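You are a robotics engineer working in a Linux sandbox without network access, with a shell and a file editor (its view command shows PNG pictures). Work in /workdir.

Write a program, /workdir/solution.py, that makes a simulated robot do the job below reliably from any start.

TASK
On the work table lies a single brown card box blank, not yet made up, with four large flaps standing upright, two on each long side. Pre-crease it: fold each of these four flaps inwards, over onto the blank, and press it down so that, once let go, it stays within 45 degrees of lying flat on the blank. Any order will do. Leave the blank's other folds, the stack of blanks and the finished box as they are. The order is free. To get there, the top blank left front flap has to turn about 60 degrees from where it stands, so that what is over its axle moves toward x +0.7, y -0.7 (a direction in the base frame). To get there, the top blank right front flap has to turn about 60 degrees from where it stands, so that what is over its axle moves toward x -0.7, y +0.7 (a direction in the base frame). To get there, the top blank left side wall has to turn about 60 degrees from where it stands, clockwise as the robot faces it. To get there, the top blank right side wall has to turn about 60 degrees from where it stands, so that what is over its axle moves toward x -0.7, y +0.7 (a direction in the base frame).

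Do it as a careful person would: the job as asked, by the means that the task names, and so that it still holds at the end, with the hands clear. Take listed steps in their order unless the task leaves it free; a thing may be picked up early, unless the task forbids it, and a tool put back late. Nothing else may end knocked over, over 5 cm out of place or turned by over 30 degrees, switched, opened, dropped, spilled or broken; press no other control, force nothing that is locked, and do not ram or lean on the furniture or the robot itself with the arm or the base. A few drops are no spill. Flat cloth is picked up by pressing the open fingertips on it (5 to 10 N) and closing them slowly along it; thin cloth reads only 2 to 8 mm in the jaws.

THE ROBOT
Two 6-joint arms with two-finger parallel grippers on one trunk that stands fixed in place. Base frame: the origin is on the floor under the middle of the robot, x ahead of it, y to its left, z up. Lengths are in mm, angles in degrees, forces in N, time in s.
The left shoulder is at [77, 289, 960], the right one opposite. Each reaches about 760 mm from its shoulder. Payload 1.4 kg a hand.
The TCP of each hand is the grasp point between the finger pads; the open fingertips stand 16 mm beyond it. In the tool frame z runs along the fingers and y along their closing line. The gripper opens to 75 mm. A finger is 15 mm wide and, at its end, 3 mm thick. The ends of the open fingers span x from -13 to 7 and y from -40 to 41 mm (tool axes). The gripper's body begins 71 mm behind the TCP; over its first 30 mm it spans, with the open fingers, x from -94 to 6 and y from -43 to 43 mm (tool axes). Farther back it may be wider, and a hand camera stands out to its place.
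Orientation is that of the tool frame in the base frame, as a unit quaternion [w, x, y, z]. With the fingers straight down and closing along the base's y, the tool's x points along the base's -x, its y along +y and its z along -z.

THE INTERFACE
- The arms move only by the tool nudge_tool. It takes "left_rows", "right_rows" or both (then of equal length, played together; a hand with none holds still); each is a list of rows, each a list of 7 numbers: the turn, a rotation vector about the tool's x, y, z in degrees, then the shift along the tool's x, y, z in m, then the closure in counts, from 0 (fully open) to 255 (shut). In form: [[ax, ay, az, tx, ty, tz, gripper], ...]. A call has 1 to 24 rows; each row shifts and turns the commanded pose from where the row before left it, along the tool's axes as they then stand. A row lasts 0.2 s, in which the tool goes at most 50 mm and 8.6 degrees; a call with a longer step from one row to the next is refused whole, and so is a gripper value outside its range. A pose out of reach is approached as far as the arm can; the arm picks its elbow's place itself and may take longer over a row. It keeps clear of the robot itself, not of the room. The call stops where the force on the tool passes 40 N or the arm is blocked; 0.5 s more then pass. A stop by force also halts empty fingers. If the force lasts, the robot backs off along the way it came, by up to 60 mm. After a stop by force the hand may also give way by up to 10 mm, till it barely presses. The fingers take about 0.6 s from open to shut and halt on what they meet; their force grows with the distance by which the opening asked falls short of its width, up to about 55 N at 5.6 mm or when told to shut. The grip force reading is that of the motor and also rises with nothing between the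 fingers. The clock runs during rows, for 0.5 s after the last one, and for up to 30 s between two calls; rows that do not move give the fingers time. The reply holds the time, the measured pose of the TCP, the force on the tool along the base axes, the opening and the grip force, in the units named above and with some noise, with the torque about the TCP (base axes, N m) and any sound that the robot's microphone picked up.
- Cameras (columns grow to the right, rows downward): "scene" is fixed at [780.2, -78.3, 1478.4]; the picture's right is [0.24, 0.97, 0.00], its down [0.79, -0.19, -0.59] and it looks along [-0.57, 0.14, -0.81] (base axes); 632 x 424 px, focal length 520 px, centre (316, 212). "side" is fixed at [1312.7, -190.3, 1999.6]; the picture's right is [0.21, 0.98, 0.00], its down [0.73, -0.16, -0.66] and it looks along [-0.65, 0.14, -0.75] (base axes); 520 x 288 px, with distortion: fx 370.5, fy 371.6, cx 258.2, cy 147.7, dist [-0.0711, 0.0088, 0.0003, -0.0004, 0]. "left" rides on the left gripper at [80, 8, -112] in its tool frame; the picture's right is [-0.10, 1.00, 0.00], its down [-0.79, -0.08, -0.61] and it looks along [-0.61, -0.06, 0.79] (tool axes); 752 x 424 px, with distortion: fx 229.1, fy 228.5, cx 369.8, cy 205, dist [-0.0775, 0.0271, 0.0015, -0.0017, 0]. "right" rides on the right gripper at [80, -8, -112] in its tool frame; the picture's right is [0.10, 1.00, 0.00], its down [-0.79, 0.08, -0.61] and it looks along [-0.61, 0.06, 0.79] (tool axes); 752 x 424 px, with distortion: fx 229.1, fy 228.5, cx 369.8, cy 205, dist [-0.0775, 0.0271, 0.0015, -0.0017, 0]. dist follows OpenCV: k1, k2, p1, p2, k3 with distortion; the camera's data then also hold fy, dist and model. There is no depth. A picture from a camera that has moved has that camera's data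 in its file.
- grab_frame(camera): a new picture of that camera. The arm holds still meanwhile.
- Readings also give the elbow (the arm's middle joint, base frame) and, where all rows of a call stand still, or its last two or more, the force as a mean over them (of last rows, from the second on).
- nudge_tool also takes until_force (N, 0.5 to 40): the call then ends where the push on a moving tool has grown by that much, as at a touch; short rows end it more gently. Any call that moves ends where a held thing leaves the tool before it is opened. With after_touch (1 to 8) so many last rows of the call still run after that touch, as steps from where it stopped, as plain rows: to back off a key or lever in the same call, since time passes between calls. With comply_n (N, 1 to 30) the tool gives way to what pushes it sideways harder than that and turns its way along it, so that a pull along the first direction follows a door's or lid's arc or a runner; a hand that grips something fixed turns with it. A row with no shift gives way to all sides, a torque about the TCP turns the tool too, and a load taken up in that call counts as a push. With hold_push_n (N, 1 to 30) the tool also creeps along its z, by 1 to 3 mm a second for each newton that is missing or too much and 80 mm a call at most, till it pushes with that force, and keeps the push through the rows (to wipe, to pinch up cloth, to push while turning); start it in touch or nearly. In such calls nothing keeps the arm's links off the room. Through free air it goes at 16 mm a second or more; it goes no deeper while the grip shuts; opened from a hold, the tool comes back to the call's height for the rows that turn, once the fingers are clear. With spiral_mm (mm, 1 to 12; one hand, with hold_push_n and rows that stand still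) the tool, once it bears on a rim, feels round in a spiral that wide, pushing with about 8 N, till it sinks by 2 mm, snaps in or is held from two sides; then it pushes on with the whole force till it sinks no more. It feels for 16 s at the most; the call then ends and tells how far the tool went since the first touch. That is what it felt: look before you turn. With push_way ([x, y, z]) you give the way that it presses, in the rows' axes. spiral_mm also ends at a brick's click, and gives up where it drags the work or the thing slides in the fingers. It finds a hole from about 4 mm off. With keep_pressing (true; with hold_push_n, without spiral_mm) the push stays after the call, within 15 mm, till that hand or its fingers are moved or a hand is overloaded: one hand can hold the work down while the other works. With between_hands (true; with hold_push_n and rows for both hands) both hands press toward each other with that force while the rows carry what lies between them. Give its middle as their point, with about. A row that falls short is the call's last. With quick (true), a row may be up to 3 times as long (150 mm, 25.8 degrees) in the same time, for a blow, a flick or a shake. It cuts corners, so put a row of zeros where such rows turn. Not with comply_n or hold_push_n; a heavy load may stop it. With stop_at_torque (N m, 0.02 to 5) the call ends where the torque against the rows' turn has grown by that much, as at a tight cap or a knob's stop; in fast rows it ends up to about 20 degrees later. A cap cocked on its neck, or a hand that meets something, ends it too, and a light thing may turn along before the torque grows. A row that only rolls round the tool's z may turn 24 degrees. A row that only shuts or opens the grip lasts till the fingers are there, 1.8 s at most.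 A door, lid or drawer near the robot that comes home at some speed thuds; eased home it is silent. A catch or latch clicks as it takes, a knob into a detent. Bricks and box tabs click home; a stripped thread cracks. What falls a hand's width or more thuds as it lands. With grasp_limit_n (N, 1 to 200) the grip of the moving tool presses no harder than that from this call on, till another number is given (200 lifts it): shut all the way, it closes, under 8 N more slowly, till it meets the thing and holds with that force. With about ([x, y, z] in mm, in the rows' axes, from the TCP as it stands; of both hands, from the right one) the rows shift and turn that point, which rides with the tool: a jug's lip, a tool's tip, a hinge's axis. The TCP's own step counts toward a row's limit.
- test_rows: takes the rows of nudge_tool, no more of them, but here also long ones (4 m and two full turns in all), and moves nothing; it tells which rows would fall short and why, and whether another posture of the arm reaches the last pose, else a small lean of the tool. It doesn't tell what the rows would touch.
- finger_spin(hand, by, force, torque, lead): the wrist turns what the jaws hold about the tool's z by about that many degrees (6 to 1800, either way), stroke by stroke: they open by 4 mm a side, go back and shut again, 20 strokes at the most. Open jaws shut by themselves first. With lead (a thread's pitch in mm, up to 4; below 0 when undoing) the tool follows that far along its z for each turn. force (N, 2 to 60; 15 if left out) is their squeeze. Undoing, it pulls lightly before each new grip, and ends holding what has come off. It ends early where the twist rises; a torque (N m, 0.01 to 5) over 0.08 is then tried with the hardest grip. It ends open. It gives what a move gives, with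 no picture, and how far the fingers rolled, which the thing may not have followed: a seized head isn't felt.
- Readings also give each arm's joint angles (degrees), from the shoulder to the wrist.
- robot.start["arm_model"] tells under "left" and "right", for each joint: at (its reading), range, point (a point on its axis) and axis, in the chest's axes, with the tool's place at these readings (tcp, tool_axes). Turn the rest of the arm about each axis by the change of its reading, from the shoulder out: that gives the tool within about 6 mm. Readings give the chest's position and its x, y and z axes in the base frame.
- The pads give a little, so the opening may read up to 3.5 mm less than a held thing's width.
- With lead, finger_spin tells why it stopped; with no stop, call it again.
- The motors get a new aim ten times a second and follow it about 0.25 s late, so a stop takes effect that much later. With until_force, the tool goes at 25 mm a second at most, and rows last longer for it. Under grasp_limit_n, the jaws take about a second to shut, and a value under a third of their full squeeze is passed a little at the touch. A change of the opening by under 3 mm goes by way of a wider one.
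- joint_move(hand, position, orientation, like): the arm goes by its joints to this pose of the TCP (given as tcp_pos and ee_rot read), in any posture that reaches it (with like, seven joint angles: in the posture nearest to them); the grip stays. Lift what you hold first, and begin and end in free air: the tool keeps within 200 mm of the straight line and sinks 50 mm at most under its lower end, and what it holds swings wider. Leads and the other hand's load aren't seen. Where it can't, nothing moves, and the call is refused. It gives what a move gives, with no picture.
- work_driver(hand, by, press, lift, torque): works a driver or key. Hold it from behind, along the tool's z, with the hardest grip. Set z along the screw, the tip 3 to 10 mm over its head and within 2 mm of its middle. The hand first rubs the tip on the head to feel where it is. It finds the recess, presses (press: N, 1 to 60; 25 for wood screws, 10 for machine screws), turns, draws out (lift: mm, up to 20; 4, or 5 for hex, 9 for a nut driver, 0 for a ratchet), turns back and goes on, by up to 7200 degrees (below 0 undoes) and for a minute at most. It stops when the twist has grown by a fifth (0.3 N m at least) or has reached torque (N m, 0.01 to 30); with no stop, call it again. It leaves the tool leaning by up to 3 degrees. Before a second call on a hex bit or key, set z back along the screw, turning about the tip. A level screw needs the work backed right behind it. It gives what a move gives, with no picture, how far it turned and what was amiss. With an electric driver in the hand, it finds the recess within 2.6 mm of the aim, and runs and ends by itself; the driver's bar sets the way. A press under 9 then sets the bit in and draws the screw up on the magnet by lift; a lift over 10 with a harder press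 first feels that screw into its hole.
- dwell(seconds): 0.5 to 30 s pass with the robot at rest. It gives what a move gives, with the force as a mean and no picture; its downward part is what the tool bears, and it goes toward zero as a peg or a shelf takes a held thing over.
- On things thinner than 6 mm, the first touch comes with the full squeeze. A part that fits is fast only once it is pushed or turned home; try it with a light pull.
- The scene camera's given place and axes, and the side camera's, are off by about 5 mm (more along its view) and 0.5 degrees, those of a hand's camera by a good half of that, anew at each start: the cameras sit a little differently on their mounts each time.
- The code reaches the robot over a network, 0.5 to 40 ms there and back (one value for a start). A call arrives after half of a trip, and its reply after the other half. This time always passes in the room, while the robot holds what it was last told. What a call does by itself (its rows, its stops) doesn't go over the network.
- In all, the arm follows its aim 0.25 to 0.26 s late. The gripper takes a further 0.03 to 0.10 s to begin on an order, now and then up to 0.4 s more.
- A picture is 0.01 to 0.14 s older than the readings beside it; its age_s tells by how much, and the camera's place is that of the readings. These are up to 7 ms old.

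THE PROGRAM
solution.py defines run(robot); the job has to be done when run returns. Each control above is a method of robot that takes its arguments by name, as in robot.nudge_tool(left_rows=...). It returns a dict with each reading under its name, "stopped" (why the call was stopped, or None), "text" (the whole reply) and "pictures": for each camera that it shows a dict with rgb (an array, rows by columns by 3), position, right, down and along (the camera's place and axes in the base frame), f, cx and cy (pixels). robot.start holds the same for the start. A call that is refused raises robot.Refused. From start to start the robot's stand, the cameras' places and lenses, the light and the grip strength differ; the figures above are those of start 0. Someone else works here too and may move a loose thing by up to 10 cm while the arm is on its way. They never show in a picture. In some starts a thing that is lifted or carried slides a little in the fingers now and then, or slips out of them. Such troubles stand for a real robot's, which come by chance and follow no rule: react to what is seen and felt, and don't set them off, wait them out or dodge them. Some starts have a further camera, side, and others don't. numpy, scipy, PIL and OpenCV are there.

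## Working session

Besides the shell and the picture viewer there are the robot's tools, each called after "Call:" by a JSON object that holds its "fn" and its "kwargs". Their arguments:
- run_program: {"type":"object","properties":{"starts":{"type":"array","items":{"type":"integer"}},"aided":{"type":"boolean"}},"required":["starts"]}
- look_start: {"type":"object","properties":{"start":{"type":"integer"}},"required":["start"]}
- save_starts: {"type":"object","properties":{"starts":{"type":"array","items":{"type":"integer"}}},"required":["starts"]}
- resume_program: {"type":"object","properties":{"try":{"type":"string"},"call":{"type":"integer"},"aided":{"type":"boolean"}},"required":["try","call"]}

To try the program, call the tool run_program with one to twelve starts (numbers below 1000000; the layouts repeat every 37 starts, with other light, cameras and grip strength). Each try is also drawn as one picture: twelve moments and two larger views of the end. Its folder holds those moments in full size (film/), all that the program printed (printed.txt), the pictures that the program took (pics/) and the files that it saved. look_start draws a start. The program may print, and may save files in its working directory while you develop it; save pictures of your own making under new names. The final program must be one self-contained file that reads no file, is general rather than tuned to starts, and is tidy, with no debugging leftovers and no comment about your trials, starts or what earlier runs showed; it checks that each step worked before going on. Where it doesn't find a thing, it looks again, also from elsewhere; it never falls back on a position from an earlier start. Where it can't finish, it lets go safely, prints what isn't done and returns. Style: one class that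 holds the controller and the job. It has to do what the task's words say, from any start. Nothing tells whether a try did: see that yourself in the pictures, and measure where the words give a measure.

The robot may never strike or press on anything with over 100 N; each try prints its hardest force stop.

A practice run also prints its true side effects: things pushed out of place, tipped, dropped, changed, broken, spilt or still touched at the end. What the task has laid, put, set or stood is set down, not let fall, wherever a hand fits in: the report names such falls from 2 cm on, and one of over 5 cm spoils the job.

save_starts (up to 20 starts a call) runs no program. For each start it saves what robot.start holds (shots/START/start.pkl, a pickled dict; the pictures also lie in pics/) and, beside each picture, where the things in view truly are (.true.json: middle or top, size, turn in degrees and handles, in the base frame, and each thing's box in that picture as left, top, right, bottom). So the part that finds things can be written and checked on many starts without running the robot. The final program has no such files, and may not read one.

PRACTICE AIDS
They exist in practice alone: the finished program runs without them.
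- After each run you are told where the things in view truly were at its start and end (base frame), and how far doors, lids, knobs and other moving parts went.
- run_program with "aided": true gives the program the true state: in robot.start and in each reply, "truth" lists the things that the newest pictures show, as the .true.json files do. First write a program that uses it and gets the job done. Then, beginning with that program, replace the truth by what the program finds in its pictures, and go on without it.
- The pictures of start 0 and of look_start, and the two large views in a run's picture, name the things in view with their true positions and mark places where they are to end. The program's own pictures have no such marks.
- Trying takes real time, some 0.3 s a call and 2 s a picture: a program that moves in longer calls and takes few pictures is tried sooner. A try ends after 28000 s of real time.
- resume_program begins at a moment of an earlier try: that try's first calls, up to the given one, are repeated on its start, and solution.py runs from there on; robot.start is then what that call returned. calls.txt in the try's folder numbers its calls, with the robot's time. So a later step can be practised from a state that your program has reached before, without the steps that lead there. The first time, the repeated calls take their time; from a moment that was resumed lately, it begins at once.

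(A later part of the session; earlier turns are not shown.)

Call:
{"fn": "run_program", "kwargs": {"starts": [1037,5210,20483,77777,130021,264019,388850,471113,590237,702664,845901,999331]}}

```text
start 1037: the program ran to its end; ended at 77 s after 44 calls; force stops 0; side effects: none; picture: runs/019_start1037/film.png
truly, at the start (base frame, mm): top blank left front flap middle [321.0, 106.0, 801.0], turned to 99.8 degrees (shut 90.0, open 0.0); top blank right front flap middle [431.0, -4.0, 801.0], turned to 99.8 degrees (shut 90.0, open 0.0); top blank left side wall middle [390.0, 176.0, 800.0], turned to 99.9 degrees (shut 90.0, open 0.0); top blank right side wall middle [501.0, 64.0, 800.0], turned to 99.9 degrees (shut 90.0, open 0.0); top blank front wall middle [376.0, 51.0, 760.0], turned to 0.0 degrees (shut 90.0, open 0.0); top blank left back flap middle [446.0, 260.0, 770.0], turned to 35.9 degrees (shut 90.0, open 0.0); top blank middle [445.0, 120.0, 760.0], turned -45.0 degrees; top blank left lid flap middle [514.0, 332.0, 770.0], turned to 37.8 degrees (shut 90.0, open 0.0); top blank back wall middle [515.0, 190.0, 760.0], turned to -0.0 degrees (shut 90.0, open 0.0); top blank lid middle [586.0, 261.0, 760.0], turned to -0.0 degrees (shut 90.0, open 0.0); top blank left lip tab middle [569.0, 386.0, 770.0], turned to 36.2 degrees (shut 90.0, open 0.0); top blank right back flap middle [586.0, 120.0, 769.0], turned to 28.9 degrees (shut 90.0, open 0.0); top blank lid lip middle [639.0, 314.0, 760.0], turned to 0.0 degrees (shut 90.0, open 0.0); top blank right lid flap middle [658.0, 188.0, 768.0], turned to 27.9 degrees (shut 90.0, open 0.0)
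truly, at the end (base frame, mm): top blank left front flap middle [348.0, 87.0, 768.0], turned to 169.5 degrees (shut 90.0, open 0.0); top blank right front flap middle [408.0, 23.0, 768.0], turned to 169.5 degrees (shut 90.0, open 0.0); top blank left side wall middle [418.0, 156.0, 768.0], turned to 169.4 degrees (shut 90.0, open 0.0); top blank right side wall middle [481.0, 88.0, 768.0], turned to 169.5 degrees (shut 90.0, open 0.0); top blank front wall middle [378.0, 55.0, 760.0], turned to 0.0 degrees (shut 90.0, open 0.0); top blank left back flap middle [454.0, 261.0, 770.0], turned to 36.1 degrees (shut 90.0, open 0.0); top blank middle [449.0, 122.0, 760.0], turned -47.0 degrees; top blank back wall middle [521.0, 190.0, 760.0], turned to -0.0 degrees (shut 90.0, open 0.0); top blank left lid flap middle [524.0, 332.0, 770.0], turned to 37.9 degrees (shut 90.0, open 0.0); top blank lid middle [594.0, 258.0, 760.0], turned to -0.0 degrees (shut 90.0, open 0.0); top blank left lip tab middle [581.0, 383.0, 770.0], turned to 36.1 degrees (shut 90.0, open 0.0); top blank right back flap middle [590.0, 117.0, 769.0], turned to 28.8 degrees (shut 90.0, open 0.0); top blank lid lip middle [649.0, 310.0, 760.0], turned to 0.0 degrees (shut 90.0, open 0.0); top blank right lid flap middle [664.0, 183.0, 768.0], turned to 27.8 degrees (shut 90.0, open 0.0)
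truly, parts that move: top blank left front flap turns from 90 (shut) to 0 (open) degrees: 99.8 at the start, 99.8 to 176 on the way, 169.5 at the end; top blank right front flap turns from 90 (shut) to 0 (open) degrees: 99.8 at the start, 99.8 to 176 on the way, 169.5 at the end; top blank left side wall turns from 90 (shut) to 0 (open) degrees: 99.9 at the start, 99.9 to 176 on the way, 169.4 at the end; top blank right side wall turns from 90 (shut) to 0 (open) degrees: 99.9 at the start, 99.9 to 176 on the way, 169.5 at the end; top blank front wall turns from 90 (shut) to 0 (open) degrees: 0 at the start, 0 to 0.1 on the way, 0 at the end; top blank left back flap turns from 90 (shut) to 0 (open) degrees: 35.9 at the start, 35.9 to 36.1 on the way, 36.1 at the end; top blank left lid flap turns from 90 (shut) to 0 (open) degrees: 37.8 at the start, 37.8 to 37.9 on the way, 37.9 at the end; top blank back wall turns from 90 (shut) to 0 (open) degrees: -0 at the start, -0 to -0 on the way, -0 at the end
Done: the left front flap stays 10 degrees off flat.
Done: the right front flap stays 12 degrees off flat.
Done: the left side wall stays 10 degrees off flat.
Done: the right side wall stays 10 degrees off flat.

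start 5210: the program ran to its end; ended at 76 s after 44 calls; force stops 0; side effects: none; picture: runs/019_start5210/film.png
truly, at the start (base frame, mm): top blank left front flap middle [356.0, 70.0, 801.0], turned to 99.8 degrees (shut 90.0, open 0.0); top blank right front flap middle [466.0, -40.0, 801.0], turned to 99.8 degrees (shut 90.0, open 0.0); top blank left side wall middle [425.0, 141.0, 800.0], turned to 99.9 degrees (shut 90.0, open 0.0); top blank right side wall middle [537.0, 29.0, 800.0], turned to 99.9 degrees (shut 90.0, open 0.0); top blank front wall middle [412.0, 16.0, 760.0], turned to 0.0 degrees (shut 90.0, open 0.0); top blank middle [481.0, 85.0, 760.0], turned -45.0 degrees; top blank left back flap middle [481.0, 224.0, 770.0], turned to 35.9 degrees (shut 90.0, open 0.0); top blank back wall middle [551.0, 155.0, 760.0], turned to -0.0 degrees (shut 90.0, open 0.0); top blank left lid flap middle [549.0, 297.0, 770.0], turned to 37.8 degrees (shut 90.0, open 0.0); top blank right back flap middle [621.0, 84.0, 769.0], turned to 28.9 degrees (shut 90.0, open 0.0); top blank lid middle [621.0, 225.0, 760.0], turned to -0.0 degrees (shut 90.0, open 0.0); top blank left lip tab middle [604.0, 350.0, 770.0], turned to 36.2 degrees (shut 90.0, open 0.0); kraft box lid lip middle [738.0, 36.0, 824.0], turned to 79.0 degrees (shut 90.0, open 0.0)
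truly, at the end (base frame, mm): top blank left front flap middle [382.0, 44.0, 768.0], turned to 169.4 degrees (shut 90.0, open 0.0); top blank right front flap middle [444.0, -19.0, 768.0], turned to 169.4 degrees (shut 90.0, open 0.0); top blank left side wall middle [450.0, 115.0, 768.0], turned to 169.4 degrees (shut 90.0, open 0.0); top blank right side wall middle [515.0, 49.0, 768.0], turned to 169.4 degrees (shut 90.0, open 0.0); top blank front wall middle [413.0, 13.0, 760.0], turned to 0.0 degrees (shut 90.0, open 0.0); top blank middle [482.0, 82.0, 760.0], turned -45.0 degrees; top blank left back flap middle [483.0, 221.0, 770.0], turned to 36.1 degrees (shut 90.0, open 0.0); top blank back wall middle [552.0, 151.0, 760.0], turned to -0.0 degrees (shut 90.0, open 0.0); top blank left lid flap middle [551.0, 294.0, 770.0], turned to 37.9 degrees (shut 90.0, open 0.0); top blank right back flap middle [622.0, 81.0, 769.0], turned to 28.8 degrees (shut 90.0, open 0.0); top blank lid middle [623.0, 222.0, 760.0], turned to -0.0 degrees (shut 90.0, open 0.0); top blank left lip tab middle [607.0, 347.0, 770.0], turned to 36.1 degrees (shut 90.0, open 0.0); kraft box lid lip middle [738.0, 36.0, 824.0], turned to 79.0 degrees (shut 90.0, open 0.0)
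truly, parts that move: top blank left front flap turns from 90 (shut) to 0 (open) degrees: 99.8 at the start, 99.8 to 176 on the way, 169.4 at the end; top blank right front flap turns from 90 (shut) to 0 (open) degrees: 99.8 at the start, 99.8 to 176 on the way, 169.4 at the end; top blank left side wall turns from 90 (shut) to 0 (open) degrees: 99.9 at the start, 99.9 to 176 on the way, 169.4 at the end; top blank right side wall turns from 90 (shut) to 0 (open) degrees: 99.9 at the start, 99.9 to 176 on the way, 169.4 at the end; top blank front wall turns from 90 (shut) to 0 (open) degrees: 0 at the start, 0 to 0.1 on the way, 0 at the end; top blank left back flap turns from 90 (shut) to 0 (open) degrees: 35.9 at the start, 35.9 to 36.1 on the way, 36.1 at the end; top blank back wall turns from 90 (shut) to 0 (open) degrees: -0 at the start, -0 to -0 on the way, -0 at the end; top blank left lid flap turns from 90 (shut) to 0 (open) degrees: 37.8 at the start, 37.8 to 37.9 on the way, 37.9 at the end
Done: the left front flap stays 10 degrees off flat.
Done: the right front flap stays 12 degrees off flat.
Done: the left side wall stays 10 degrees off flat.
Done: the right side wall stays 12 degrees off flat.

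start 20483: the program ran to its end; ended at 74 s after 43 calls; force stops 0; side effects: none; picture: runs/019_start20483/film.png
truly, at the start (base frame, mm): top blank left front flap middle [356.0, 70.0, 801.0], turned to 99.8 degrees (shut 90.0, open 0.0); top blank right front flap middle [466.0, -40.0, 801.0], turned to 99.8 degrees (shut 90.0, open 0.0); top blank left side wall middle [425.0, 141.0, 800.0], turned to 99.9 degrees (shut 90.0, open 0.0); top blank right side wall middle [537.0, 29.0, 800.0], turned to 99.9 degrees (shut 90.0, open 0.0); top blank front wall middle [412.0, 16.0, 760.0], turned to 0.0 degrees (shut 90.0, open 0.0); top blank middle [481.0, 85.0, 760.0], turned -45.0 degrees; top blank left back flap middle [481.0, 224.0, 770.0], turned to 35.9 degrees (shut 90.0, open 0.0); top blank back wall middle [551.0, 155.0, 760.0], turned to -0.0 degrees (shut 90.0, open 0.0); top blank right back flap middle [621.0, 84.0, 769.0], turned to 28.9 degrees (shut 90.0, open 0.0); top blank left lid flap middle [549.0, 297.0, 770.0], turned to 37.8 degrees (shut 90.0, open 0.0); top blank lid middle [621.0, 225.0, 760.0], turned to -0.0 degrees (shut 90.0, open 0.0); kraft box lid lip middle [738.0, 36.0, 824.0], turned to 79.0 degrees (shut 90.0, open 0.0); top blank left lip tab middle [604.0, 350.0, 770.0], turned to 36.2 degrees (shut 90.0, open 0.0); kraft box front wall middle [744.0, 36.0, 801.0], turned to 90.3 degrees (shut 90.0, open 0.0)
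truly, at the end (base frame, mm): top blank left front flap middle [387.0, 39.0, 768.0], turned to 169.4 degrees (shut 90.0, open 0.0); top blank right front flap middle [445.0, -27.0, 768.0], turned to 169.4 degrees (shut 90.0, open 0.0); top blank left side wall middle [459.0, 106.0, 768.0], turned to 169.3 degrees (shut 90.0, open 0.0); top blank right side wall middle [520.0, 36.0, 768.0], turned to 169.3 degrees (shut 90.0, open 0.0); top blank front wall middle [416.0, 6.0, 760.0], turned to 0.0 degrees (shut 90.0, open 0.0); top blank middle [489.0, 71.0, 760.0], turned -49.0 degrees; top blank left back flap middle [498.0, 210.0, 770.0], turned to 36.1 degrees (shut 90.0, open 0.0); top blank back wall middle [563.0, 136.0, 760.0], turned to -0.0 degrees (shut 90.0, open 0.0); top blank right back flap middle [629.0, 62.0, 769.0], turned to 28.8 degrees (shut 90.0, open 0.0); top blank left lid flap middle [571.0, 278.0, 770.0], turned to 37.9 degrees (shut 90.0, open 0.0); top blank lid middle [638.0, 202.0, 760.0], turned to -0.0 degrees (shut 90.0, open 0.0); kraft box lid lip middle [738.0, 36.0, 824.0], turned to 79.0 degrees (shut 90.0, open 0.0); kraft box front wall middle [744.0, 36.0, 801.0], turned to 90.3 degrees (shut 90.0, open 0.0)
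truly, parts that move: top blank left front flap turns from 90 (shut) to 0 (open) degrees: 99.8 at the start, 99.8 to 176 on the way, 169.4 at the end; top blank right front flap turns from 90 (shut) to 0 (open) degrees: 99.8 at the start, 99.8 to 176 on the way, 169.4 at the end; top blank left side wall turns from 90 (shut) to 0 (open) degrees: 99.9 at the start, 99.9 to 176 on the way, 169.3 at the end; top blank right side wall turns from 90 (shut) to 0 (open) degrees: 99.9 at the start, 99.9 to 176 on the way, 169.3 at the end; top blank front wall turns from 90 (shut) to 0 (open) degrees: 0 at the start, 0 to 0.1 on the way, 0 at the end; top blank left back flap turns from 90 (shut) to 0 (open) degrees: 35.9 at the start, 35.9 to 36.1 on the way, 36.1 at the end; top blank back wall turns from 90 (shut) to 0 (open) degrees: -0 at the start, -0 to -0 on the way, -0 at the end; top blank right back flap turns from 90 (shut) to 0 (open) degrees: 28.9 at the start, 28.8 to 28.9 on the way, 28.8 at the end
Done: the left front flap stays 12 degrees off flat.
Done: the right front flap stays 12 degrees off flat.
Done: the left side wall stays 12 degrees off flat.
Done: the right side wall stays 12 degrees off flat.

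start 77777: the program ran to its end; ended at 74 s after 41 calls; force stops 0; side effects: none; picture: runs/019_start77777/film.png
truly, at the start (base frame, mm): top blank left front flap middle [392.0, 35.0, 801.0], turned to 99.8 degrees (shut 90.0, open 0.0); top blank right front flap middle [502.0, -75.0, 801.0], turned to 99.8 degrees (shut 90.0, open 0.0); top blank left side wall middle [460.0, 105.0, 800.0], turned to 99.9 degrees (shut 90.0, open 0.0); top blank right side wall middle [572.0, -6.0, 800.0], turned to 99.9 degrees (shut 90.0, open 0.0); top blank left back flap middle [516.0, 189.0, 770.0], turned to 35.9 degrees (shut 90.0, open 0.0); top blank front wall middle [447.0, -20.0, 760.0], turned to 0.0 degrees (shut 90.0, open 0.0); top blank middle [516.0, 49.0, 760.0], turned -45.0 degrees; top blank back wall middle [586.0, 119.0, 760.0], turned to -0.0 degrees (shut 90.0, open 0.0); top blank left lid flap middle [585.0, 261.0, 770.0], turned to 37.8 degrees (shut 90.0, open 0.0); top blank lid middle [656.0, 190.0, 760.0], turned to -0.0 degrees (shut 90.0, open 0.0); top blank right back flap middle [656.0, 49.0, 769.0], turned to 28.9 degrees (shut 90.0, open 0.0); top blank left lip tab middle [640.0, 315.0, 770.0], turned to 36.2 degrees (shut 90.0, open 0.0); top blank lid lip middle [710.0, 244.0, 760.0], turned to 0.0 degrees (shut 90.0, open 0.0); top blank right lid flap middle [729.0, 117.0, 768.0], turned to 27.9 degrees (shut 90.0, open 0.0); top blank right lip tab middle [782.0, 173.0, 769.0], turned to 30.9 degrees (shut 90.0, open 0.0)
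truly, at the end (base frame, mm): top blank left front flap middle [417.0, 17.0, 768.0], turned to 169.4 degrees (shut 90.0, open 0.0); top blank right front flap middle [476.0, -48.0, 768.0], turned to 169.4 degrees (shut 90.0, open 0.0); top blank left side wall middle [489.0, 85.0, 768.0], turned to 169.3 degrees (shut 90.0, open 0.0); top blank right side wall middle [551.0, 16.0, 768.0], turned to 169.4 degrees (shut 90.0, open 0.0); top blank left back flap middle [527.0, 190.0, 770.0], turned to 36.1 degrees (shut 90.0, open 0.0); top blank front wall middle [447.0, -15.0, 760.0], turned to 0.0 degrees (shut 90.0, open 0.0); top blank middle [520.0, 50.0, 760.0], turned -48.0 degrees; top blank back wall middle [593.0, 116.0, 760.0], turned to -0.0 degrees (shut 90.0, open 0.0); top blank left lid flap middle [599.0, 259.0, 770.0], turned to 37.9 degrees (shut 90.0, open 0.0); top blank lid middle [667.0, 183.0, 760.0], turned to -0.0 degrees (shut 90.0, open 0.0); top blank right back flap middle [660.0, 43.0, 769.0], turned to 28.8 degrees (shut 90.0, open 0.0); top blank left lip tab middle [657.0, 309.0, 770.0], turned to 36.1 degrees (shut 90.0, open 0.0); top blank lid lip middle [723.0, 234.0, 760.0], turned to 0.0 degrees (shut 90.0, open 0.0); top blank right lid flap middle [736.0, 107.0, 768.0], turned to 27.8 degrees (shut 90.0, open 0.0)
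truly, parts that move: top blank left front flap turns from 90 (shut) to 0 (open) degrees: 99.8 at the start, 99.8 to 176 on the way, 169.4 at the end; top blank right front flap turns from 90 (shut) to 0 (open) degrees: 99.8 at the start, 99.8 to 176 on the way, 169.4 at the end; top blank left side wall turns from 90 (shut) to 0 (open) degrees: 99.9 at the start, 99.9 to 176 on the way, 169.3 at the end; top blank right side wall turns from 90 (shut) to 0 (open) degrees: 99.9 at the start, 99.9 to 176 on the way, 169.4 at the end; top blank left back flap turns from 90 (shut) to 0 (open) degrees: 35.9 at the start, 35.9 to 36.1 on the way, 36.1 at the end; top blank front wall turns from 90 (shut) to 0 (open) degrees: 0 at the start, 0 to 0.1 on the way, 0 at the end; top blank back wall turns from 90 (shut) to 0 (open) degrees: -0 at the start, -0 to -0 on the way, -0 at the end; top blank left lid flap turns from 90 (shut) to 0 (open) degrees: 37.8 at the start, 37.8 to 37.9 on the way, 37.9 at the end
Done: the left front flap stays 9 degrees off flat.
Done: the right front flap stays 12 degrees off flat.
Done: the left side wall stays 10 degrees off flat.
Done: the right side wall stays 12 degrees off flat.

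start 130021: the program ran to its end; ended at 79 s after 45 calls; force stops 0; side effects: none; picture: runs/019_start130021/film.png
truly, at the start (base frame, mm): top blank left front flap middle [392.0, 35.0, 801.0], turned to 99.8 degrees (shut 90.0, open 0.0); top blank right front flap middle [502.0, -75.0, 801.0], turned to 99.8 degrees (shut 90.0, open 0.0); top blank left side wall middle [460.0, 105.0, 800.0], turned to 99.9 degrees (shut 90.0, open 0.0); top blank right side wall middle [572.0, -6.0, 800.0], turned to 99.9 degrees (shut 90.0, open 0.0); top blank left back flap middle [516.0, 189.0, 770.0], turned to 35.9 degrees (shut 90.0, open 0.0); top blank front wall middle [447.0, -20.0, 760.0], turned to 0.0 degrees (shut 90.0, open 0.0); top blank middle [516.0, 49.0, 760.0], turned -45.0 degrees; top blank back wall middle [586.0, 119.0, 760.0], turned to -0.0 degrees (shut 90.0, open 0.0); top blank left lid flap middle [585.0, 261.0, 770.0], turned to 37.8 degrees (shut 90.0, open 0.0); top blank lid middle [656.0, 190.0, 760.0], turned to -0.0 degrees (shut 90.0, open 0.0); top blank right back flap middle [656.0, 49.0, 769.0], turned to 28.9 degrees (shut 90.0, open 0.0); top blank left lip tab middle [640.0, 315.0, 770.0], turned to 36.2 degrees (shut 90.0, open 0.0); top blank lid lip middle [710.0, 244.0, 760.0], turned to 0.0 degrees (shut 90.0, open 0.0); top blank right lid flap middle [729.0, 117.0, 768.0], turned to 27.9 degrees (shut 90.0, open 0.0); top blank right lip tab middle [782.0, 173.0, 769.0], turned to 30.9 degrees (shut 90.0, open 0.0); kraft box lid lip middle [774.0, 1.0, 824.0], turned to 79.0 degrees (shut 90.0, open 0.0)
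truly, at the end (base frame, mm): top blank left front flap middle [412.0, 14.0, 768.0], turned to 169.4 degrees (shut 90.0, open 0.0); top blank right front flap middle [472.0, -50.0, 768.0], turned to 169.4 degrees (shut 90.0, open 0.0); top blank left side wall middle [481.0, 83.0, 768.0], turned to 169.4 degrees (shut 90.0, open 0.0); top blank right side wall middle [545.0, 16.0, 768.0], turned to 169.4 degrees (shut 90.0, open 0.0); top blank left back flap middle [517.0, 189.0, 770.0], turned to 36.1 degrees (shut 90.0, open 0.0); top blank front wall middle [442.0, -18.0, 760.0], turned to 0.0 degrees (shut 90.0, open 0.0); top blank middle [513.0, 49.0, 760.0], turned -46.0 degrees; top blank back wall middle [585.0, 117.0, 760.0], turned to -0.0 degrees (shut 90.0, open 0.0); top blank left lid flap middle [587.0, 259.0, 770.0], turned to 37.9 degrees (shut 90.0, open 0.0); top blank lid middle [657.0, 186.0, 760.0], turned to -0.0 degrees (shut 90.0, open 0.0); top blank right back flap middle [653.0, 45.0, 769.0], turned to 28.8 degrees (shut 90.0, open 0.0); top blank left lip tab middle [644.0, 311.0, 770.0], turned to 36.1 degrees (shut 90.0, open 0.0); top blank lid lip middle [712.0, 238.0, 760.0], turned to 0.0 degrees (shut 90.0, open 0.0); top blank right lid flap middle [728.0, 111.0, 768.0], turned to 27.8 degrees (shut 90.0, open 0.0); top blank right lip tab middle [782.0, 165.0, 769.0], turned to 30.9 degrees (shut 90.0, open 0.0); kraft box lid lip middle [774.0, 1.0, 824.0], turned to 79.0 degrees (shut 90.0, open 0.0)
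truly, parts that move: top blank left front flap turns from 90 (shut) to 0 (open) degrees: 99.8 at the start, 99.8 to 176 on the way, 169.4 at the end; top blank right front flap turns from 90 (shut) to 0 (open) degrees: 99.8 at the start, 99.8 to 176 on the way, 169.4 at the end; top blank left side wall turns from 90 (shut) to 0 (open) degrees: 99.9 at the start, 99.9 to 176 on the way, 169.4 at the end; top blank right side wall turns from 90 (shut) to 0 (open) degrees: 99.9 at the start, 99.9 to 176 on the way, 169.4 at the end; top blank left back flap turns from 90 (shut) to 0 (open) degrees: 35.9 at the start, 35.9 to 36.1 on the way, 36.1 at the end; top blank front wall turns from 90 (shut) to 0 (open) degrees: 0 at the start, 0 to 0.1 on the way, 0 at the end; top blank back wall turns from 90 (shut) to 0 (open) degrees: -0 at the start, -0 to -0 on the way, -0 at the end; top blank left lid flap turns from 90 (shut) to 0 (open) degrees: 37.8 at the start, 37.8 to 37.9 on the way, 37.9 at the end
Done: the left front flap stays 9 degrees off flat.
Done: the right front flap stays 12 degrees off flat.
Done: the left side wall stays 9 degrees off flat.
Done: the right side wall stays 10 degrees off flat.

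start 264019: the program ran to its end; ended at 75 s after 42 calls; force stops 0; side effects: none; picture: runs/019_start264019/film.png
truly, at the start (base frame, mm): top blank left front flap middle [356.0, 70.0, 801.0], turned to 99.8 degrees (shut 90.0, open 0.0); top blank right front flap middle [466.0, -40.0, 801.0], turned to 99.8 degrees (shut 90.0, open 0.0); top blank left side wall middle [425.0, 141.0, 800.0], turned to 99.9 degrees (shut 90.0, open 0.0); top blank right side wall middle [537.0, 29.0, 800.0], turned to 99.9 degrees (shut 90.0, open 0.0); top blank front wall middle [412.0, 16.0, 760.0], turned to 0.0 degrees (shut 90.0, open 0.0); top blank middle [481.0, 85.0, 760.0], turned -45.0 degrees; top blank left back flap middle [481.0, 224.0, 770.0], turned to 35.9 degrees (shut 90.0, open 0.0); top blank back wall middle [551.0, 155.0, 760.0], turned to -0.0 degrees (shut 90.0, open 0.0); top blank left lid flap middle [549.0, 297.0, 770.0], turned to 37.8 degrees (shut 90.0, open 0.0); top blank right back flap middle [621.0, 84.0, 769.0], turned to 28.9 degrees (shut 90.0, open 0.0); top blank lid middle [621.0, 225.0, 760.0], turned to -0.0 degrees (shut 90.0, open 0.0); top blank left lip tab middle [604.0, 350.0, 770.0], turned to 36.2 degrees (shut 90.0, open 0.0); kraft box lid lip middle [738.0, 36.0, 824.0], turned to 79.0 degrees (shut 90.0, open 0.0); top blank right lid flap middle [694.0, 152.0, 768.0], turned to 27.9 degrees (shut 90.0, open 0.0); top blank lid lip middle [675.0, 279.0, 760.0], turned to 0.0 degrees (shut 90.0, open 0.0); kraft box front wall middle [744.0, 36.0, 801.0], turned to 90.3 degrees (shut 90.0, open 0.0)
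truly, at the end (base frame, mm): top blank left front flap middle [377.0, 45.0, 768.0], turned to 169.4 degrees (shut 90.0, open 0.0); top blank right front flap middle [438.0, -18.0, 768.0], turned to 169.4 degrees (shut 90.0, open 0.0); top blank left side wall middle [446.0, 115.0, 768.0], turned to 169.3 degrees (shut 90.0, open 0.0); top blank right side wall middle [510.0, 49.0, 768.0], turned to 169.4 degrees (shut 90.0, open 0.0); top blank front wall middle [407.0, 14.0, 760.0], turned to 0.0 degrees (shut 90.0, open 0.0); top blank middle [478.0, 82.0, 760.0], turned -46.0 degrees; top blank left back flap middle [481.0, 221.0, 770.0], turned to 36.1 degrees (shut 90.0, open 0.0); top blank back wall middle [549.0, 150.0, 760.0], turned to -0.0 degrees (shut 90.0, open 0.0); top blank left lid flap middle [550.0, 293.0, 770.0], turned to 37.9 degrees (shut 90.0, open 0.0); top blank right back flap middle [618.0, 79.0, 769.0], turned to 28.8 degrees (shut 90.0, open 0.0); top blank lid middle [621.0, 220.0, 760.0], turned to -0.0 degrees (shut 90.0, open 0.0); top blank left lip tab middle [606.0, 345.0, 770.0], turned to 36.1 degrees (shut 90.0, open 0.0); kraft box lid lip middle [738.0, 36.0, 824.0], turned to 79.0 degrees (shut 90.0, open 0.0); top blank right lid flap middle [692.0, 145.0, 768.0], turned to 27.8 degrees (shut 90.0, open 0.0); top blank lid lip middle [676.0, 272.0, 760.0], turned to 0.0 degrees (shut 90.0, open 0.0)
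truly, parts that move: top blank left front flap turns from 90 (shut) to 0 (open) degrees: 99.8 at the start, 99.8 to 176 on the way, 169.4 at the end; top blank right front flap turns from 90 (shut) to 0 (open) degrees: 99.8 at the start, 99.8 to 176 on the way, 169.4 at the end; top blank left side wall turns from 90 (shut) to 0 (open) degrees: 99.9 at the start, 99.9 to 176 on the way, 169.3 at the end; top blank right side wall turns from 90 (shut) to 0 (open) degrees: 99.9 at the start, 99.9 to 176 on the way, 169.4 at the end; top blank front wall turns from 90 (shut) to 0 (open) degrees: 0 at the start, 0 to 0.1 on the way, 0 at the end; top blank left back flap turns from 90 (shut) to 0 (open) degrees: 35.9 at the start, 35.9 to 36.1 on the way, 36.1 at the end; top blank back wall turns from 90 (shut) to 0 (open) degrees: -0 at the start, -0 to -0 on the way, -0 at the end; top blank left lid flap turns from 90 (shut) to 0 (open) degrees: 37.8 at the start, 37.8 to 37.9 on the way, 37.9 at the end
Done: the left front flap stays 10 degrees off flat.
Done: the right front flap stays 12 degrees off flat.
Done: the left side wall stays 10 degrees off flat.
Done: the right side wall stays 12 degrees off flat.

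start 388850: the program ran to its end; ended at 73 s after 43 calls; force stops 0; side effects: none; picture: runs/019_start388850/film.png
truly, at the start (base frame, mm): top blank left front flap middle [321.0, 106.0, 801.0], turned to 99.8 degrees (shut 90.0, open 0.0); top blank right front flap middle [431.0, -4.0, 801.0], turned to 99.8 degrees (shut 90.0, open 0.0); top blank left side wall middle [390.0, 176.0, 800.0], turned to 99.9 degrees (shut 90.0, open 0.0); top blank right side wall middle [501.0, 64.0, 800.0], turned to 99.9 degrees (shut 90.0, open 0.0); top blank front wall middle [376.0, 51.0, 760.0], turned to 0.0 degrees (shut 90.0, open 0.0); top blank middle [446.0, 120.0, 760.0], turned -45.0 degrees; top blank left back flap middle [446.0, 260.0, 770.0], turned to 35.9 degrees (shut 90.0, open 0.0); top blank back wall middle [515.0, 190.0, 760.0], turned to -0.0 degrees (shut 90.0, open 0.0); top blank right back flap middle [586.0, 120.0, 769.0], turned to 28.9 degrees (shut 90.0, open 0.0); top blank left lid flap middle [514.0, 332.0, 770.0], turned to 37.8 degrees (shut 90.0, open 0.0); top blank lid middle [586.0, 260.0, 760.0], turned to -0.0 degrees (shut 90.0, open 0.0); kraft box lid lip middle [703.0, 72.0, 824.0], turned to 79.0 degrees (shut 90.0, open 0.0); kraft box front wall middle [709.0, 71.0, 801.0], turned to 90.3 degrees (shut 90.0, open 0.0); top blank left lip tab middle [569.0, 386.0, 770.0], turned to 36.2 degrees (shut 90.0, open 0.0); kraft box right lid flap middle [752.0, -28.0, 827.0], turned to 77.0 degrees (shut 90.0, open 0.0)
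truly, at the end (base frame, mm): top blank left front flap middle [346.0, 84.0, 768.0], turned to 169.5 degrees (shut 90.0, open 0.0); top blank right front flap middle [406.0, 20.0, 768.0], turned to 169.4 degrees (shut 90.0, open 0.0); top blank left side wall middle [416.0, 153.0, 768.0], turned to 169.4 degrees (shut 90.0, open 0.0); top blank right side wall middle [479.0, 85.0, 768.0], turned to 169.5 degrees (shut 90.0, open 0.0); top blank front wall middle [376.0, 52.0, 760.0], turned to 0.0 degrees (shut 90.0, open 0.0); top blank middle [448.0, 119.0, 760.0], turned -47.0 degrees; top blank left back flap middle [453.0, 258.0, 770.0], turned to 36.1 degrees (shut 90.0, open 0.0); top blank back wall middle [520.0, 186.0, 760.0], turned to -0.0 degrees (shut 90.0, open 0.0); top blank right back flap middle [588.0, 114.0, 769.0], turned to 28.8 degrees (shut 90.0, open 0.0); top blank left lid flap middle [524.0, 328.0, 770.0], turned to 37.9 degrees (shut 90.0, open 0.0); top blank lid middle [593.0, 254.0, 760.0], turned to -0.0 degrees (shut 90.0, open 0.0); kraft box lid lip middle [703.0, 72.0, 824.0], turned to 79.0 degrees (shut 90.0, open 0.0); kraft box front wall middle [709.0, 71.0, 801.0], turned to 90.3 degrees (shut 90.0, open 0.0); kraft box right lid flap middle [752.0, -28.0, 827.0], turned to 77.0 degrees (shut 90.0, open 0.0); top blank left lip tab middle [580.0, 380.0, 770.0], turned to 36.1 degrees (shut 90.0, open 0.0)
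truly, parts that move: top blank left front flap turns from 90 (shut) to 0 (open) degrees: 99.8 at the start, 99.8 to 176 on the way, 169.5 at the end; top blank right front flap turns from 90 (shut) to 0 (open) degrees: 99.8 at the start, 99.8 to 176 on the way, 169.4 at the end; top blank left side wall turns from 90 (shut) to 0 (open) degrees: 99.9 at the start, 99.9 to 176 on the way, 169.4 at the end; top blank right side wall turns from 90 (shut) to 0 (open) degrees: 99.9 at the start, 99.9 to 176 on the way, 169.5 at the end; top blank front wall turns from 90 (shut) to 0 (open) degrees: 0 at the start, 0 to 0.1 on the way, 0 at the end; top blank left back flap turns from 90 (shut) to 0 (open) degrees: 35.9 at the start, 35.9 to 36.1 on the way, 36.1 at the end; top blank back wall turns from 90 (shut) to 0 (open) degrees: -0 at the start, -0 to -0 on the way, -0 at the end; top blank right back flap turns from 90 (shut) to 0 (open) degrees: 28.9 at the start, 28.8 to 28.9 on the way, 28.8 at the end
Done: the left front flap stays 9 degrees off flat.
Done: the right front flap stays 12 degrees off flat.
Done: the left side wall stays 10 degrees off flat.
Done: the right side wall stays 12 degrees off flat.

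start 471113: the program ran to its end; ended at 73 s after 42 calls; force stops 0; side effects: none; picture: runs/019_start471113/film.png
truly, at the start (base frame, mm): top blank left front flap middle [356.0, 70.0, 801.0], turned to 99.8 degrees (shut 90.0, open 0.0); top blank right front flap middle [466.0, -40.0, 801.0], turned to 99.8 degrees (shut 90.0, open 0.0); top blank left side wall middle [425.0, 141.0, 800.0], turned to 99.9 degrees (shut 90.0, open 0.0); top blank right side wall middle [537.0, 29.0, 800.0], turned to 99.9 degrees (shut 90.0, open 0.0); top blank left back flap middle [481.0, 224.0, 770.0], turned to 35.9 degrees (shut 90.0, open 0.0); top blank middle [481.0, 85.0, 760.0], turned -45.0 degrees; top blank front wall middle [412.0, 16.0, 760.0], turned to 0.0 degrees (shut 90.0, open 0.0); top blank back wall middle [551.0, 155.0, 760.0], turned to -0.0 degrees (shut 90.0, open 0.0); top blank left lid flap middle [549.0, 297.0, 770.0], turned to 37.8 degrees (shut 90.0, open 0.0); top blank lid middle [621.0, 225.0, 760.0], turned to -0.0 degrees (shut 90.0, open 0.0); top blank right back flap middle [621.0, 84.0, 769.0], turned to 28.9 degrees (shut 90.0, open 0.0); top blank left lip tab middle [604.0, 350.0, 770.0], turned to 36.2 degrees (shut 90.0, open 0.0); top blank right lid flap middle [694.0, 152.0, 768.0], turned to 27.9 degrees (shut 90.0, open 0.0); top blank lid lip middle [675.0, 279.0, 760.0], turned to 0.0 degrees (shut 90.0, open 0.0); kraft box lid lip middle [738.0, 36.0, 824.0], turned to 79.0 degrees (shut 90.0, open 0.0); top blank right lip tab middle [747.0, 208.0, 769.0], turned to 30.9 degrees (shut 90.0, open 0.0)
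truly, at the end (base frame, mm): top blank left front flap middle [382.0, 48.0, 768.0], turned to 169.4 degrees (shut 90.0, open 0.0); top blank right front flap middle [443.0, -16.0, 768.0], turned to 169.4 degrees (shut 90.0, open 0.0); top blank left side wall middle [452.0, 117.0, 768.0], turned to 169.2 degrees (shut 90.0, open 0.0); top blank right side wall middle [515.0, 50.0, 768.0], turned to 169.3 degrees (shut 90.0, open 0.0); top blank left back flap middle [487.0, 223.0, 770.0], turned to 36.1 degrees (shut 90.0, open 0.0); top blank middle [484.0, 84.0, 760.0], turned -46.0 degrees; top blank front wall middle [413.0, 16.0, 760.0], turned to 0.0 degrees (shut 90.0, open 0.0); top blank back wall middle [555.0, 151.0, 760.0], turned to -0.0 degrees (shut 90.0, open 0.0); top blank left lid flap middle [557.0, 294.0, 770.0], turned to 37.9 degrees (shut 90.0, open 0.0); top blank right back flap middle [624.0, 79.0, 769.0], turned to 28.8 degrees (shut 90.0, open 0.0); top blank lid middle [627.0, 220.0, 760.0], turned to -0.0 degrees (shut 90.0, open 0.0); top blank left lip tab middle [614.0, 346.0, 770.0], turned to 36.1 degrees (shut 90.0, open 0.0); top blank right lid flap middle [698.0, 146.0, 768.0], turned to 27.8 degrees (shut 90.0, open 0.0); top blank lid lip middle [682.0, 273.0, 760.0], turned to 0.0 degrees (shut 90.0, open 0.0); kraft box lid lip middle [738.0, 36.0, 824.0], turned to 79.0 degrees (shut 90.0, open 0.0); top blank right lip tab middle [752.0, 200.0, 769.0], turned to 30.9 degrees (shut 90.0, open 0.0)
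truly, parts that move: top blank left front flap turns from 90 (shut) to 0 (open) degrees: 99.8 at the start, 99.8 to 176 on the way, 169.4 at the end; top blank right front flap turns from 90 (shut) to 0 (open) degrees: 99.8 at the start, 99.8 to 176 on the way, 169.4 at the end; top blank left side wall turns from 90 (shut) to 0 (open) degrees: 99.9 at the start, 99.9 to 176 on the way, 169.2 at the end; top blank right side wall turns from 90 (shut) to 0 (open) degrees: 99.9 at the start, 99.9 to 176 on the way, 169.3 at the end; top blank left back flap turns from 90 (shut) to 0 (open) degrees: 35.9 at the start, 35.9 to 36.1 on the way, 36.1 at the end; top blank front wall turns from 90 (shut) to 0 (open) degrees: 0 at the start, 0 to 0.1 on the way, 0 at the end; top blank back wall turns from 90 (shut) to 0 (open) degrees: -0 at the start, -0 to -0 on the way, -0 at the end; top blank left lid flap turns from 90 (shut) to 0 (open) degrees: 37.8 at the start, 37.8 to 37.9 on the way, 37.9 at the end
Done: the left front flap stays 9 degrees off flat.
Done: the right front flap stays 12 degrees off flat.
Done: the left side wall stays 10 degrees off flat.
Done: the right side wall stays 12 degrees off flat.

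start 590237: the program ran to its end; ended at 71 s after 42 calls; force stops 0; side effects: none; picture: runs/019_start590237/film.png
truly, at the start (base frame, mm): top blank left front flap middle [321.0, 106.0, 801.0], turned to 99.8 degrees (shut 90.0, open 0.0); top blank right front flap middle [431.0, -4.0, 801.0], turned to 99.8 degrees (shut 90.0, open 0.0); top blank left side wall middle [390.0, 176.0, 800.0], turned to 99.9 degrees (shut 90.0, open 0.0); top blank right side wall middle [501.0, 64.0, 800.0], turned to 99.9 degrees (shut 90.0, open 0.0); top blank front wall middle [376.0, 51.0, 760.0], turned to 0.0 degrees (shut 90.0, open 0.0); top blank left back flap middle [446.0, 260.0, 770.0], turned to 35.9 degrees (shut 90.0, open 0.0); top blank middle [446.0, 120.0, 760.0], turned -45.0 degrees; top blank left lid flap middle [514.0, 332.0, 770.0], turned to 37.8 degrees (shut 90.0, open 0.0); top blank back wall middle [515.0, 190.0, 760.0], turned to -0.0 degrees (shut 90.0, open 0.0); top blank lid middle [586.0, 260.0, 760.0], turned to -0.0 degrees (shut 90.0, open 0.0); top blank left lip tab middle [569.0, 386.0, 770.0], turned to 36.2 degrees (shut 90.0, open 0.0); top blank right back flap middle [586.0, 120.0, 769.0], turned to 28.9 degrees (shut 90.0, open 0.0); top blank lid lip middle [640.0, 314.0, 760.0], turned to 0.0 degrees (shut 90.0, open 0.0); top blank right lid flap middle [658.0, 188.0, 768.0], turned to 27.9 degrees (shut 90.0, open 0.0); kraft box lid lip middle [703.0, 72.0, 824.0], turned to 79.0 degrees (shut 90.0, open 0.0); kraft box front wall middle [709.0, 71.0, 801.0], turned to 90.3 degrees (shut 90.0, open 0.0)
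truly, at the end (base frame, mm): top blank left front flap middle [345.0, 82.0, 768.0], turned to 169.4 degrees (shut 90.0, open 0.0); top blank right front flap middle [406.0, 19.0, 768.0], turned to 169.4 degrees (shut 90.0, open 0.0); top blank left side wall middle [414.0, 152.0, 768.0], turned to 169.4 degrees (shut 90.0, open 0.0); top blank right side wall middle [478.0, 86.0, 768.0], turned to 169.5 degrees (shut 90.0, open 0.0); top blank front wall middle [376.0, 51.0, 760.0], turned to 0.0 degrees (shut 90.0, open 0.0); top blank left back flap middle [448.0, 258.0, 770.0], turned to 36.1 degrees (shut 90.0, open 0.0); top blank middle [446.0, 119.0, 760.0], turned -46.0 degrees; top blank left lid flap middle [517.0, 330.0, 770.0], turned to 37.9 degrees (shut 90.0, open 0.0); top blank back wall middle [517.0, 188.0, 760.0], turned to -0.0 degrees (shut 90.0, open 0.0); top blank right back flap middle [586.0, 117.0, 769.0], turned to 28.8 degrees (shut 90.0, open 0.0); top blank lid middle [588.0, 257.0, 760.0], turned to -0.0 degrees (shut 90.0, open 0.0); top blank left lip tab middle [573.0, 383.0, 770.0], turned to 36.1 degrees (shut 90.0, open 0.0); top blank lid lip middle [642.0, 310.0, 760.0], turned to 0.0 degrees (shut 90.0, open 0.0); kraft box lid lip middle [703.0, 72.0, 824.0], turned to 79.0 degrees (shut 90.0, open 0.0); top blank right lid flap middle [660.0, 184.0, 768.0], turned to 27.8 degrees (shut 90.0, open 0.0); kraft box front wall middle [709.0, 71.0, 801.0], turned to 90.3 degrees (shut 90.0, open 0.0)
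truly, parts that move: top blank left front flap turns from 90 (shut) to 0 (open) degrees: 99.8 at the start, 99.8 to 176 on the way, 169.4 at the end; top blank right front flap turns from 90 (shut) to 0 (open) degrees: 99.8 at the start, 99.8 to 176 on the way, 169.4 at the end; top blank left side wall turns from 90 (shut) to 0 (open) degrees: 99.9 at the start, 99.9 to 176 on the way, 169.4 at the end; top blank right side wall turns from 90 (shut) to 0 (open) degrees: 99.9 at the start, 99.9 to 176 on the way, 169.5 at the end; top blank front wall turns from 90 (shut) to 0 (open) degrees: 0 at the start, 0 to 0.1 on the way, 0 at the end; top blank left back flap turns from 90 (shut) to 0 (open) degrees: 35.9 at the start, 35.9 to 36.1 on the way, 36.1 at the end; top blank left lid flap turns from 90 (shut) to 0 (open) degrees: 37.8 at the start, 37.8 to 37.9 on the way, 37.9 at the end; top blank back wall turns from 90 (shut) to 0 (open) degrees: -0 at the start, -0 to -0 on the way, -0 at the end
Done: the left front flap stays 9 degrees off flat.
Done: the right front flap stays 12 degrees off flat.
Done: the left side wall stays 12 degrees off flat.
Done: the right side wall stays 12 degrees off flat.

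start 702664: the program ran to its end; ended at 72 s after 41 calls; force stops 0; side effects: none; picture: runs/019_start702664/film.png
truly, at the start (base frame, mm): top blank left front flap middle [356.0, 70.0, 801.0], turned to 99.8 degrees (shut 90.0, open 0.0); top blank right front flap middle [466.0, -39.0, 801.0], turned to 99.8 degrees (shut 90.0, open 0.0); top blank left side wall middle [425.0, 141.0, 800.0], turned to 99.9 degrees (shut 90.0, open 0.0); top blank right side wall middle [537.0, 29.0, 800.0], turned to 99.9 degrees (shut 90.0, open 0.0); top blank left back flap middle [481.0, 224.0, 770.0], turned to 35.9 degrees (shut 90.0, open 0.0); top blank front wall middle [412.0, 16.0, 760.0], turned to 0.0 degrees (shut 90.0, open 0.0); top blank middle [481.0, 85.0, 760.0], turned -45.0 degrees; top blank back wall middle [551.0, 155.0, 760.0], turned to -0.0 degrees (shut 90.0, open 0.0); top blank left lid flap middle [549.0, 297.0, 770.0], turned to 37.8 degrees (shut 90.0, open 0.0); top blank lid middle [621.0, 225.0, 760.0], turned to -0.0 degrees (shut 90.0, open 0.0); top blank left lip tab middle [604.0, 350.0, 770.0], turned to 36.2 degrees (shut 90.0, open 0.0); top blank right back flap middle [621.0, 85.0, 769.0], turned to 28.9 degrees (shut 90.0, open 0.0); top blank lid lip middle [675.0, 279.0, 760.0], turned to 0.0 degrees (shut 90.0, open 0.0); top blank right lid flap middle [694.0, 153.0, 768.0], turned to 27.9 degrees (shut 90.0, open 0.0)
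truly, at the end (base frame, mm): top blank left front flap middle [378.0, 43.0, 768.0], turned to 169.4 degrees (shut 90.0, open 0.0); top blank right front flap middle [438.0, -20.0, 768.0], turned to 169.4 degrees (shut 90.0, open 0.0); top blank left side wall middle [447.0, 113.0, 768.0], turned to 169.3 degrees (shut 90.0, open 0.0); top blank right side wall middle [511.0, 46.0, 768.0], turned to 169.3 degrees (shut 90.0, open 0.0); top blank left back flap middle [482.0, 219.0, 770.0], turned to 36.1 degrees (shut 90.0, open 0.0); top blank front wall middle [408.0, 12.0, 760.0], turned to 0.0 degrees (shut 90.0, open 0.0); top blank middle [479.0, 80.0, 760.0], turned -46.0 degrees; top blank back wall middle [550.0, 148.0, 760.0], turned to -0.0 degrees (shut 90.0, open 0.0); top blank left lid flap middle [552.0, 290.0, 770.0], turned to 37.9 degrees (shut 90.0, open 0.0); top blank lid middle [622.0, 217.0, 760.0], turned to -0.0 degrees (shut 90.0, open 0.0); top blank left lip tab middle [608.0, 342.0, 770.0], turned to 36.1 degrees (shut 90.0, open 0.0); top blank right back flap middle [619.0, 76.0, 769.0], turned to 28.8 degrees (shut 90.0, open 0.0); top blank lid lip middle [677.0, 269.0, 760.0], turned to 0.0 degrees (shut 90.0, open 0.0); top blank right lid flap middle [693.0, 142.0, 768.0], turned to 27.8 degrees (shut 90.0, open 0.0)
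truly, parts that move: top blank left front flap turns from 90 (shut) to 0 (open) degrees: 99.8 at the start, 99.8 to 176 on the way, 169.4 at the end; top blank right front flap turns from 90 (shut) to 0 (open) degrees: 99.8 at the start, 99.8 to 176 on the way, 169.4 at the end; top blank left side wall turns from 90 (shut) to 0 (open) degrees: 99.9 at the start, 99.9 to 176 on the way, 169.3 at the end; top blank right side wall turns from 90 (shut) to 0 (open) degrees: 99.9 at the start, 99.9 to 176 on the way, 169.3 at the end; top blank left back flap turns from 90 (shut) to 0 (open) degrees: 35.9 at the start, 35.9 to 36.1 on the way, 36.1 at the end; top blank front wall turns from 90 (shut) to 0 (open) degrees: 0 at the start, 0 to 0.1 on the way, 0 at the end; top blank back wall turns from 90 (shut) to 0 (open) degrees: -0 at the start, -0 to -0 on the way, -0 at the end; top blank left lid flap turns from 90 (shut) to 0 (open) degrees: 37.8 at the start, 37.8 to 37.9 on the way, 37.9 at the end
Done: the left front flap stays 10 degrees off flat.
Done: the right front flap stays 12 degrees off flat.
Done: the left side wall stays 12 degrees off flat.
Done: the right side wall stays 12 degrees off flat.

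start 845901: the program ran to its end; ended at 74 s after 40 calls; force stops 0; side effects: none; picture: runs/019_start845901/film.png
truly, at the start (base frame, mm): top blank left front flap middle [321.0, 106.0, 801.0], turned to 99.8 degrees (shut 90.0, open 0.0); top blank right front flap middle [431.0, -4.0, 801.0], turned to 99.8 degrees (shut 90.0, open 0.0); top blank left side wall middle [390.0, 176.0, 800.0], turned to 99.9 degrees (shut 90.0, open 0.0); top blank right side wall middle [501.0, 64.0, 800.0], turned to 99.9 degrees (shut 90.0, open 0.0); top blank front wall middle [376.0, 51.0, 760.0], turned to 0.0 degrees (shut 90.0, open 0.0); top blank left back flap middle [446.0, 260.0, 770.0], turned to 35.9 degrees (shut 90.0, open 0.0); top blank middle [445.0, 120.0, 760.0], turned -45.0 degrees; top blank back wall middle [515.0, 190.0, 760.0], turned to -0.0 degrees (shut 90.0, open 0.0); top blank left lid flap middle [514.0, 332.0, 770.0], turned to 37.8 degrees (shut 90.0, open 0.0); top blank lid middle [586.0, 261.0, 760.0], turned to -0.0 degrees (shut 90.0, open 0.0); top blank right back flap middle [586.0, 120.0, 769.0], turned to 28.9 degrees (shut 90.0, open 0.0); top blank left lip tab middle [569.0, 386.0, 770.0], turned to 36.2 degrees (shut 90.0, open 0.0); top blank lid lip middle [639.0, 314.0, 760.0], turned to 0.0 degrees (shut 90.0, open 0.0); top blank right lid flap middle [658.0, 188.0, 768.0], turned to 27.9 degrees (shut 90.0, open 0.0); kraft box lid lip middle [703.0, 72.0, 824.0], turned to 79.0 degrees (shut 90.0, open 0.0); kraft box front wall middle [709.0, 71.0, 801.0], turned to 90.3 degrees (shut 90.0, open 0.0)
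truly, at the end (base frame, mm): top blank left front flap middle [348.0, 76.0, 768.0], turned to 169.4 degrees (shut 90.0, open 0.0); top blank right front flap middle [409.0, 12.0, 768.0], turned to 169.4 degrees (shut 90.0, open 0.0); top blank left side wall middle [418.0, 145.0, 768.0], turned to 169.3 degrees (shut 90.0, open 0.0); top blank right side wall middle [481.0, 79.0, 768.0], turned to 169.6 degrees (shut 90.0, open 0.0); top blank front wall middle [379.0, 44.0, 760.0], turned to 0.0 degrees (shut 90.0, open 0.0); top blank left back flap middle [453.0, 251.0, 770.0], turned to 36.1 degrees (shut 90.0, open 0.0); top blank middle [450.0, 112.0, 760.0], turned -46.0 degrees; top blank back wall middle [521.0, 180.0, 760.0], turned to -0.0 degrees (shut 90.0, open 0.0); top blank left lid flap middle [522.0, 323.0, 770.0], turned to 37.9 degrees (shut 90.0, open 0.0); top blank lid middle [593.0, 249.0, 760.0], turned to -0.0 degrees (shut 90.0, open 0.0); top blank right back flap middle [590.0, 109.0, 769.0], turned to 28.8 degrees (shut 90.0, open 0.0); top blank left lip tab middle [579.0, 375.0, 770.0], turned to 36.1 degrees (shut 90.0, open 0.0); top blank lid lip middle [648.0, 302.0, 760.0], turned to 0.0 degrees (shut 90.0, open 0.0); top blank right lid flap middle [664.0, 175.0, 768.0], turned to 27.8 degrees (shut 90.0, open 0.0); kraft box lid lip middle [703.0, 72.0, 824.0], turned to 79.0 degrees (shut 90.0, open 0.0); kraft box front wall middle [709.0, 71.0, 801.0], turned to 90.3 degrees (shut 90.0, open 0.0)
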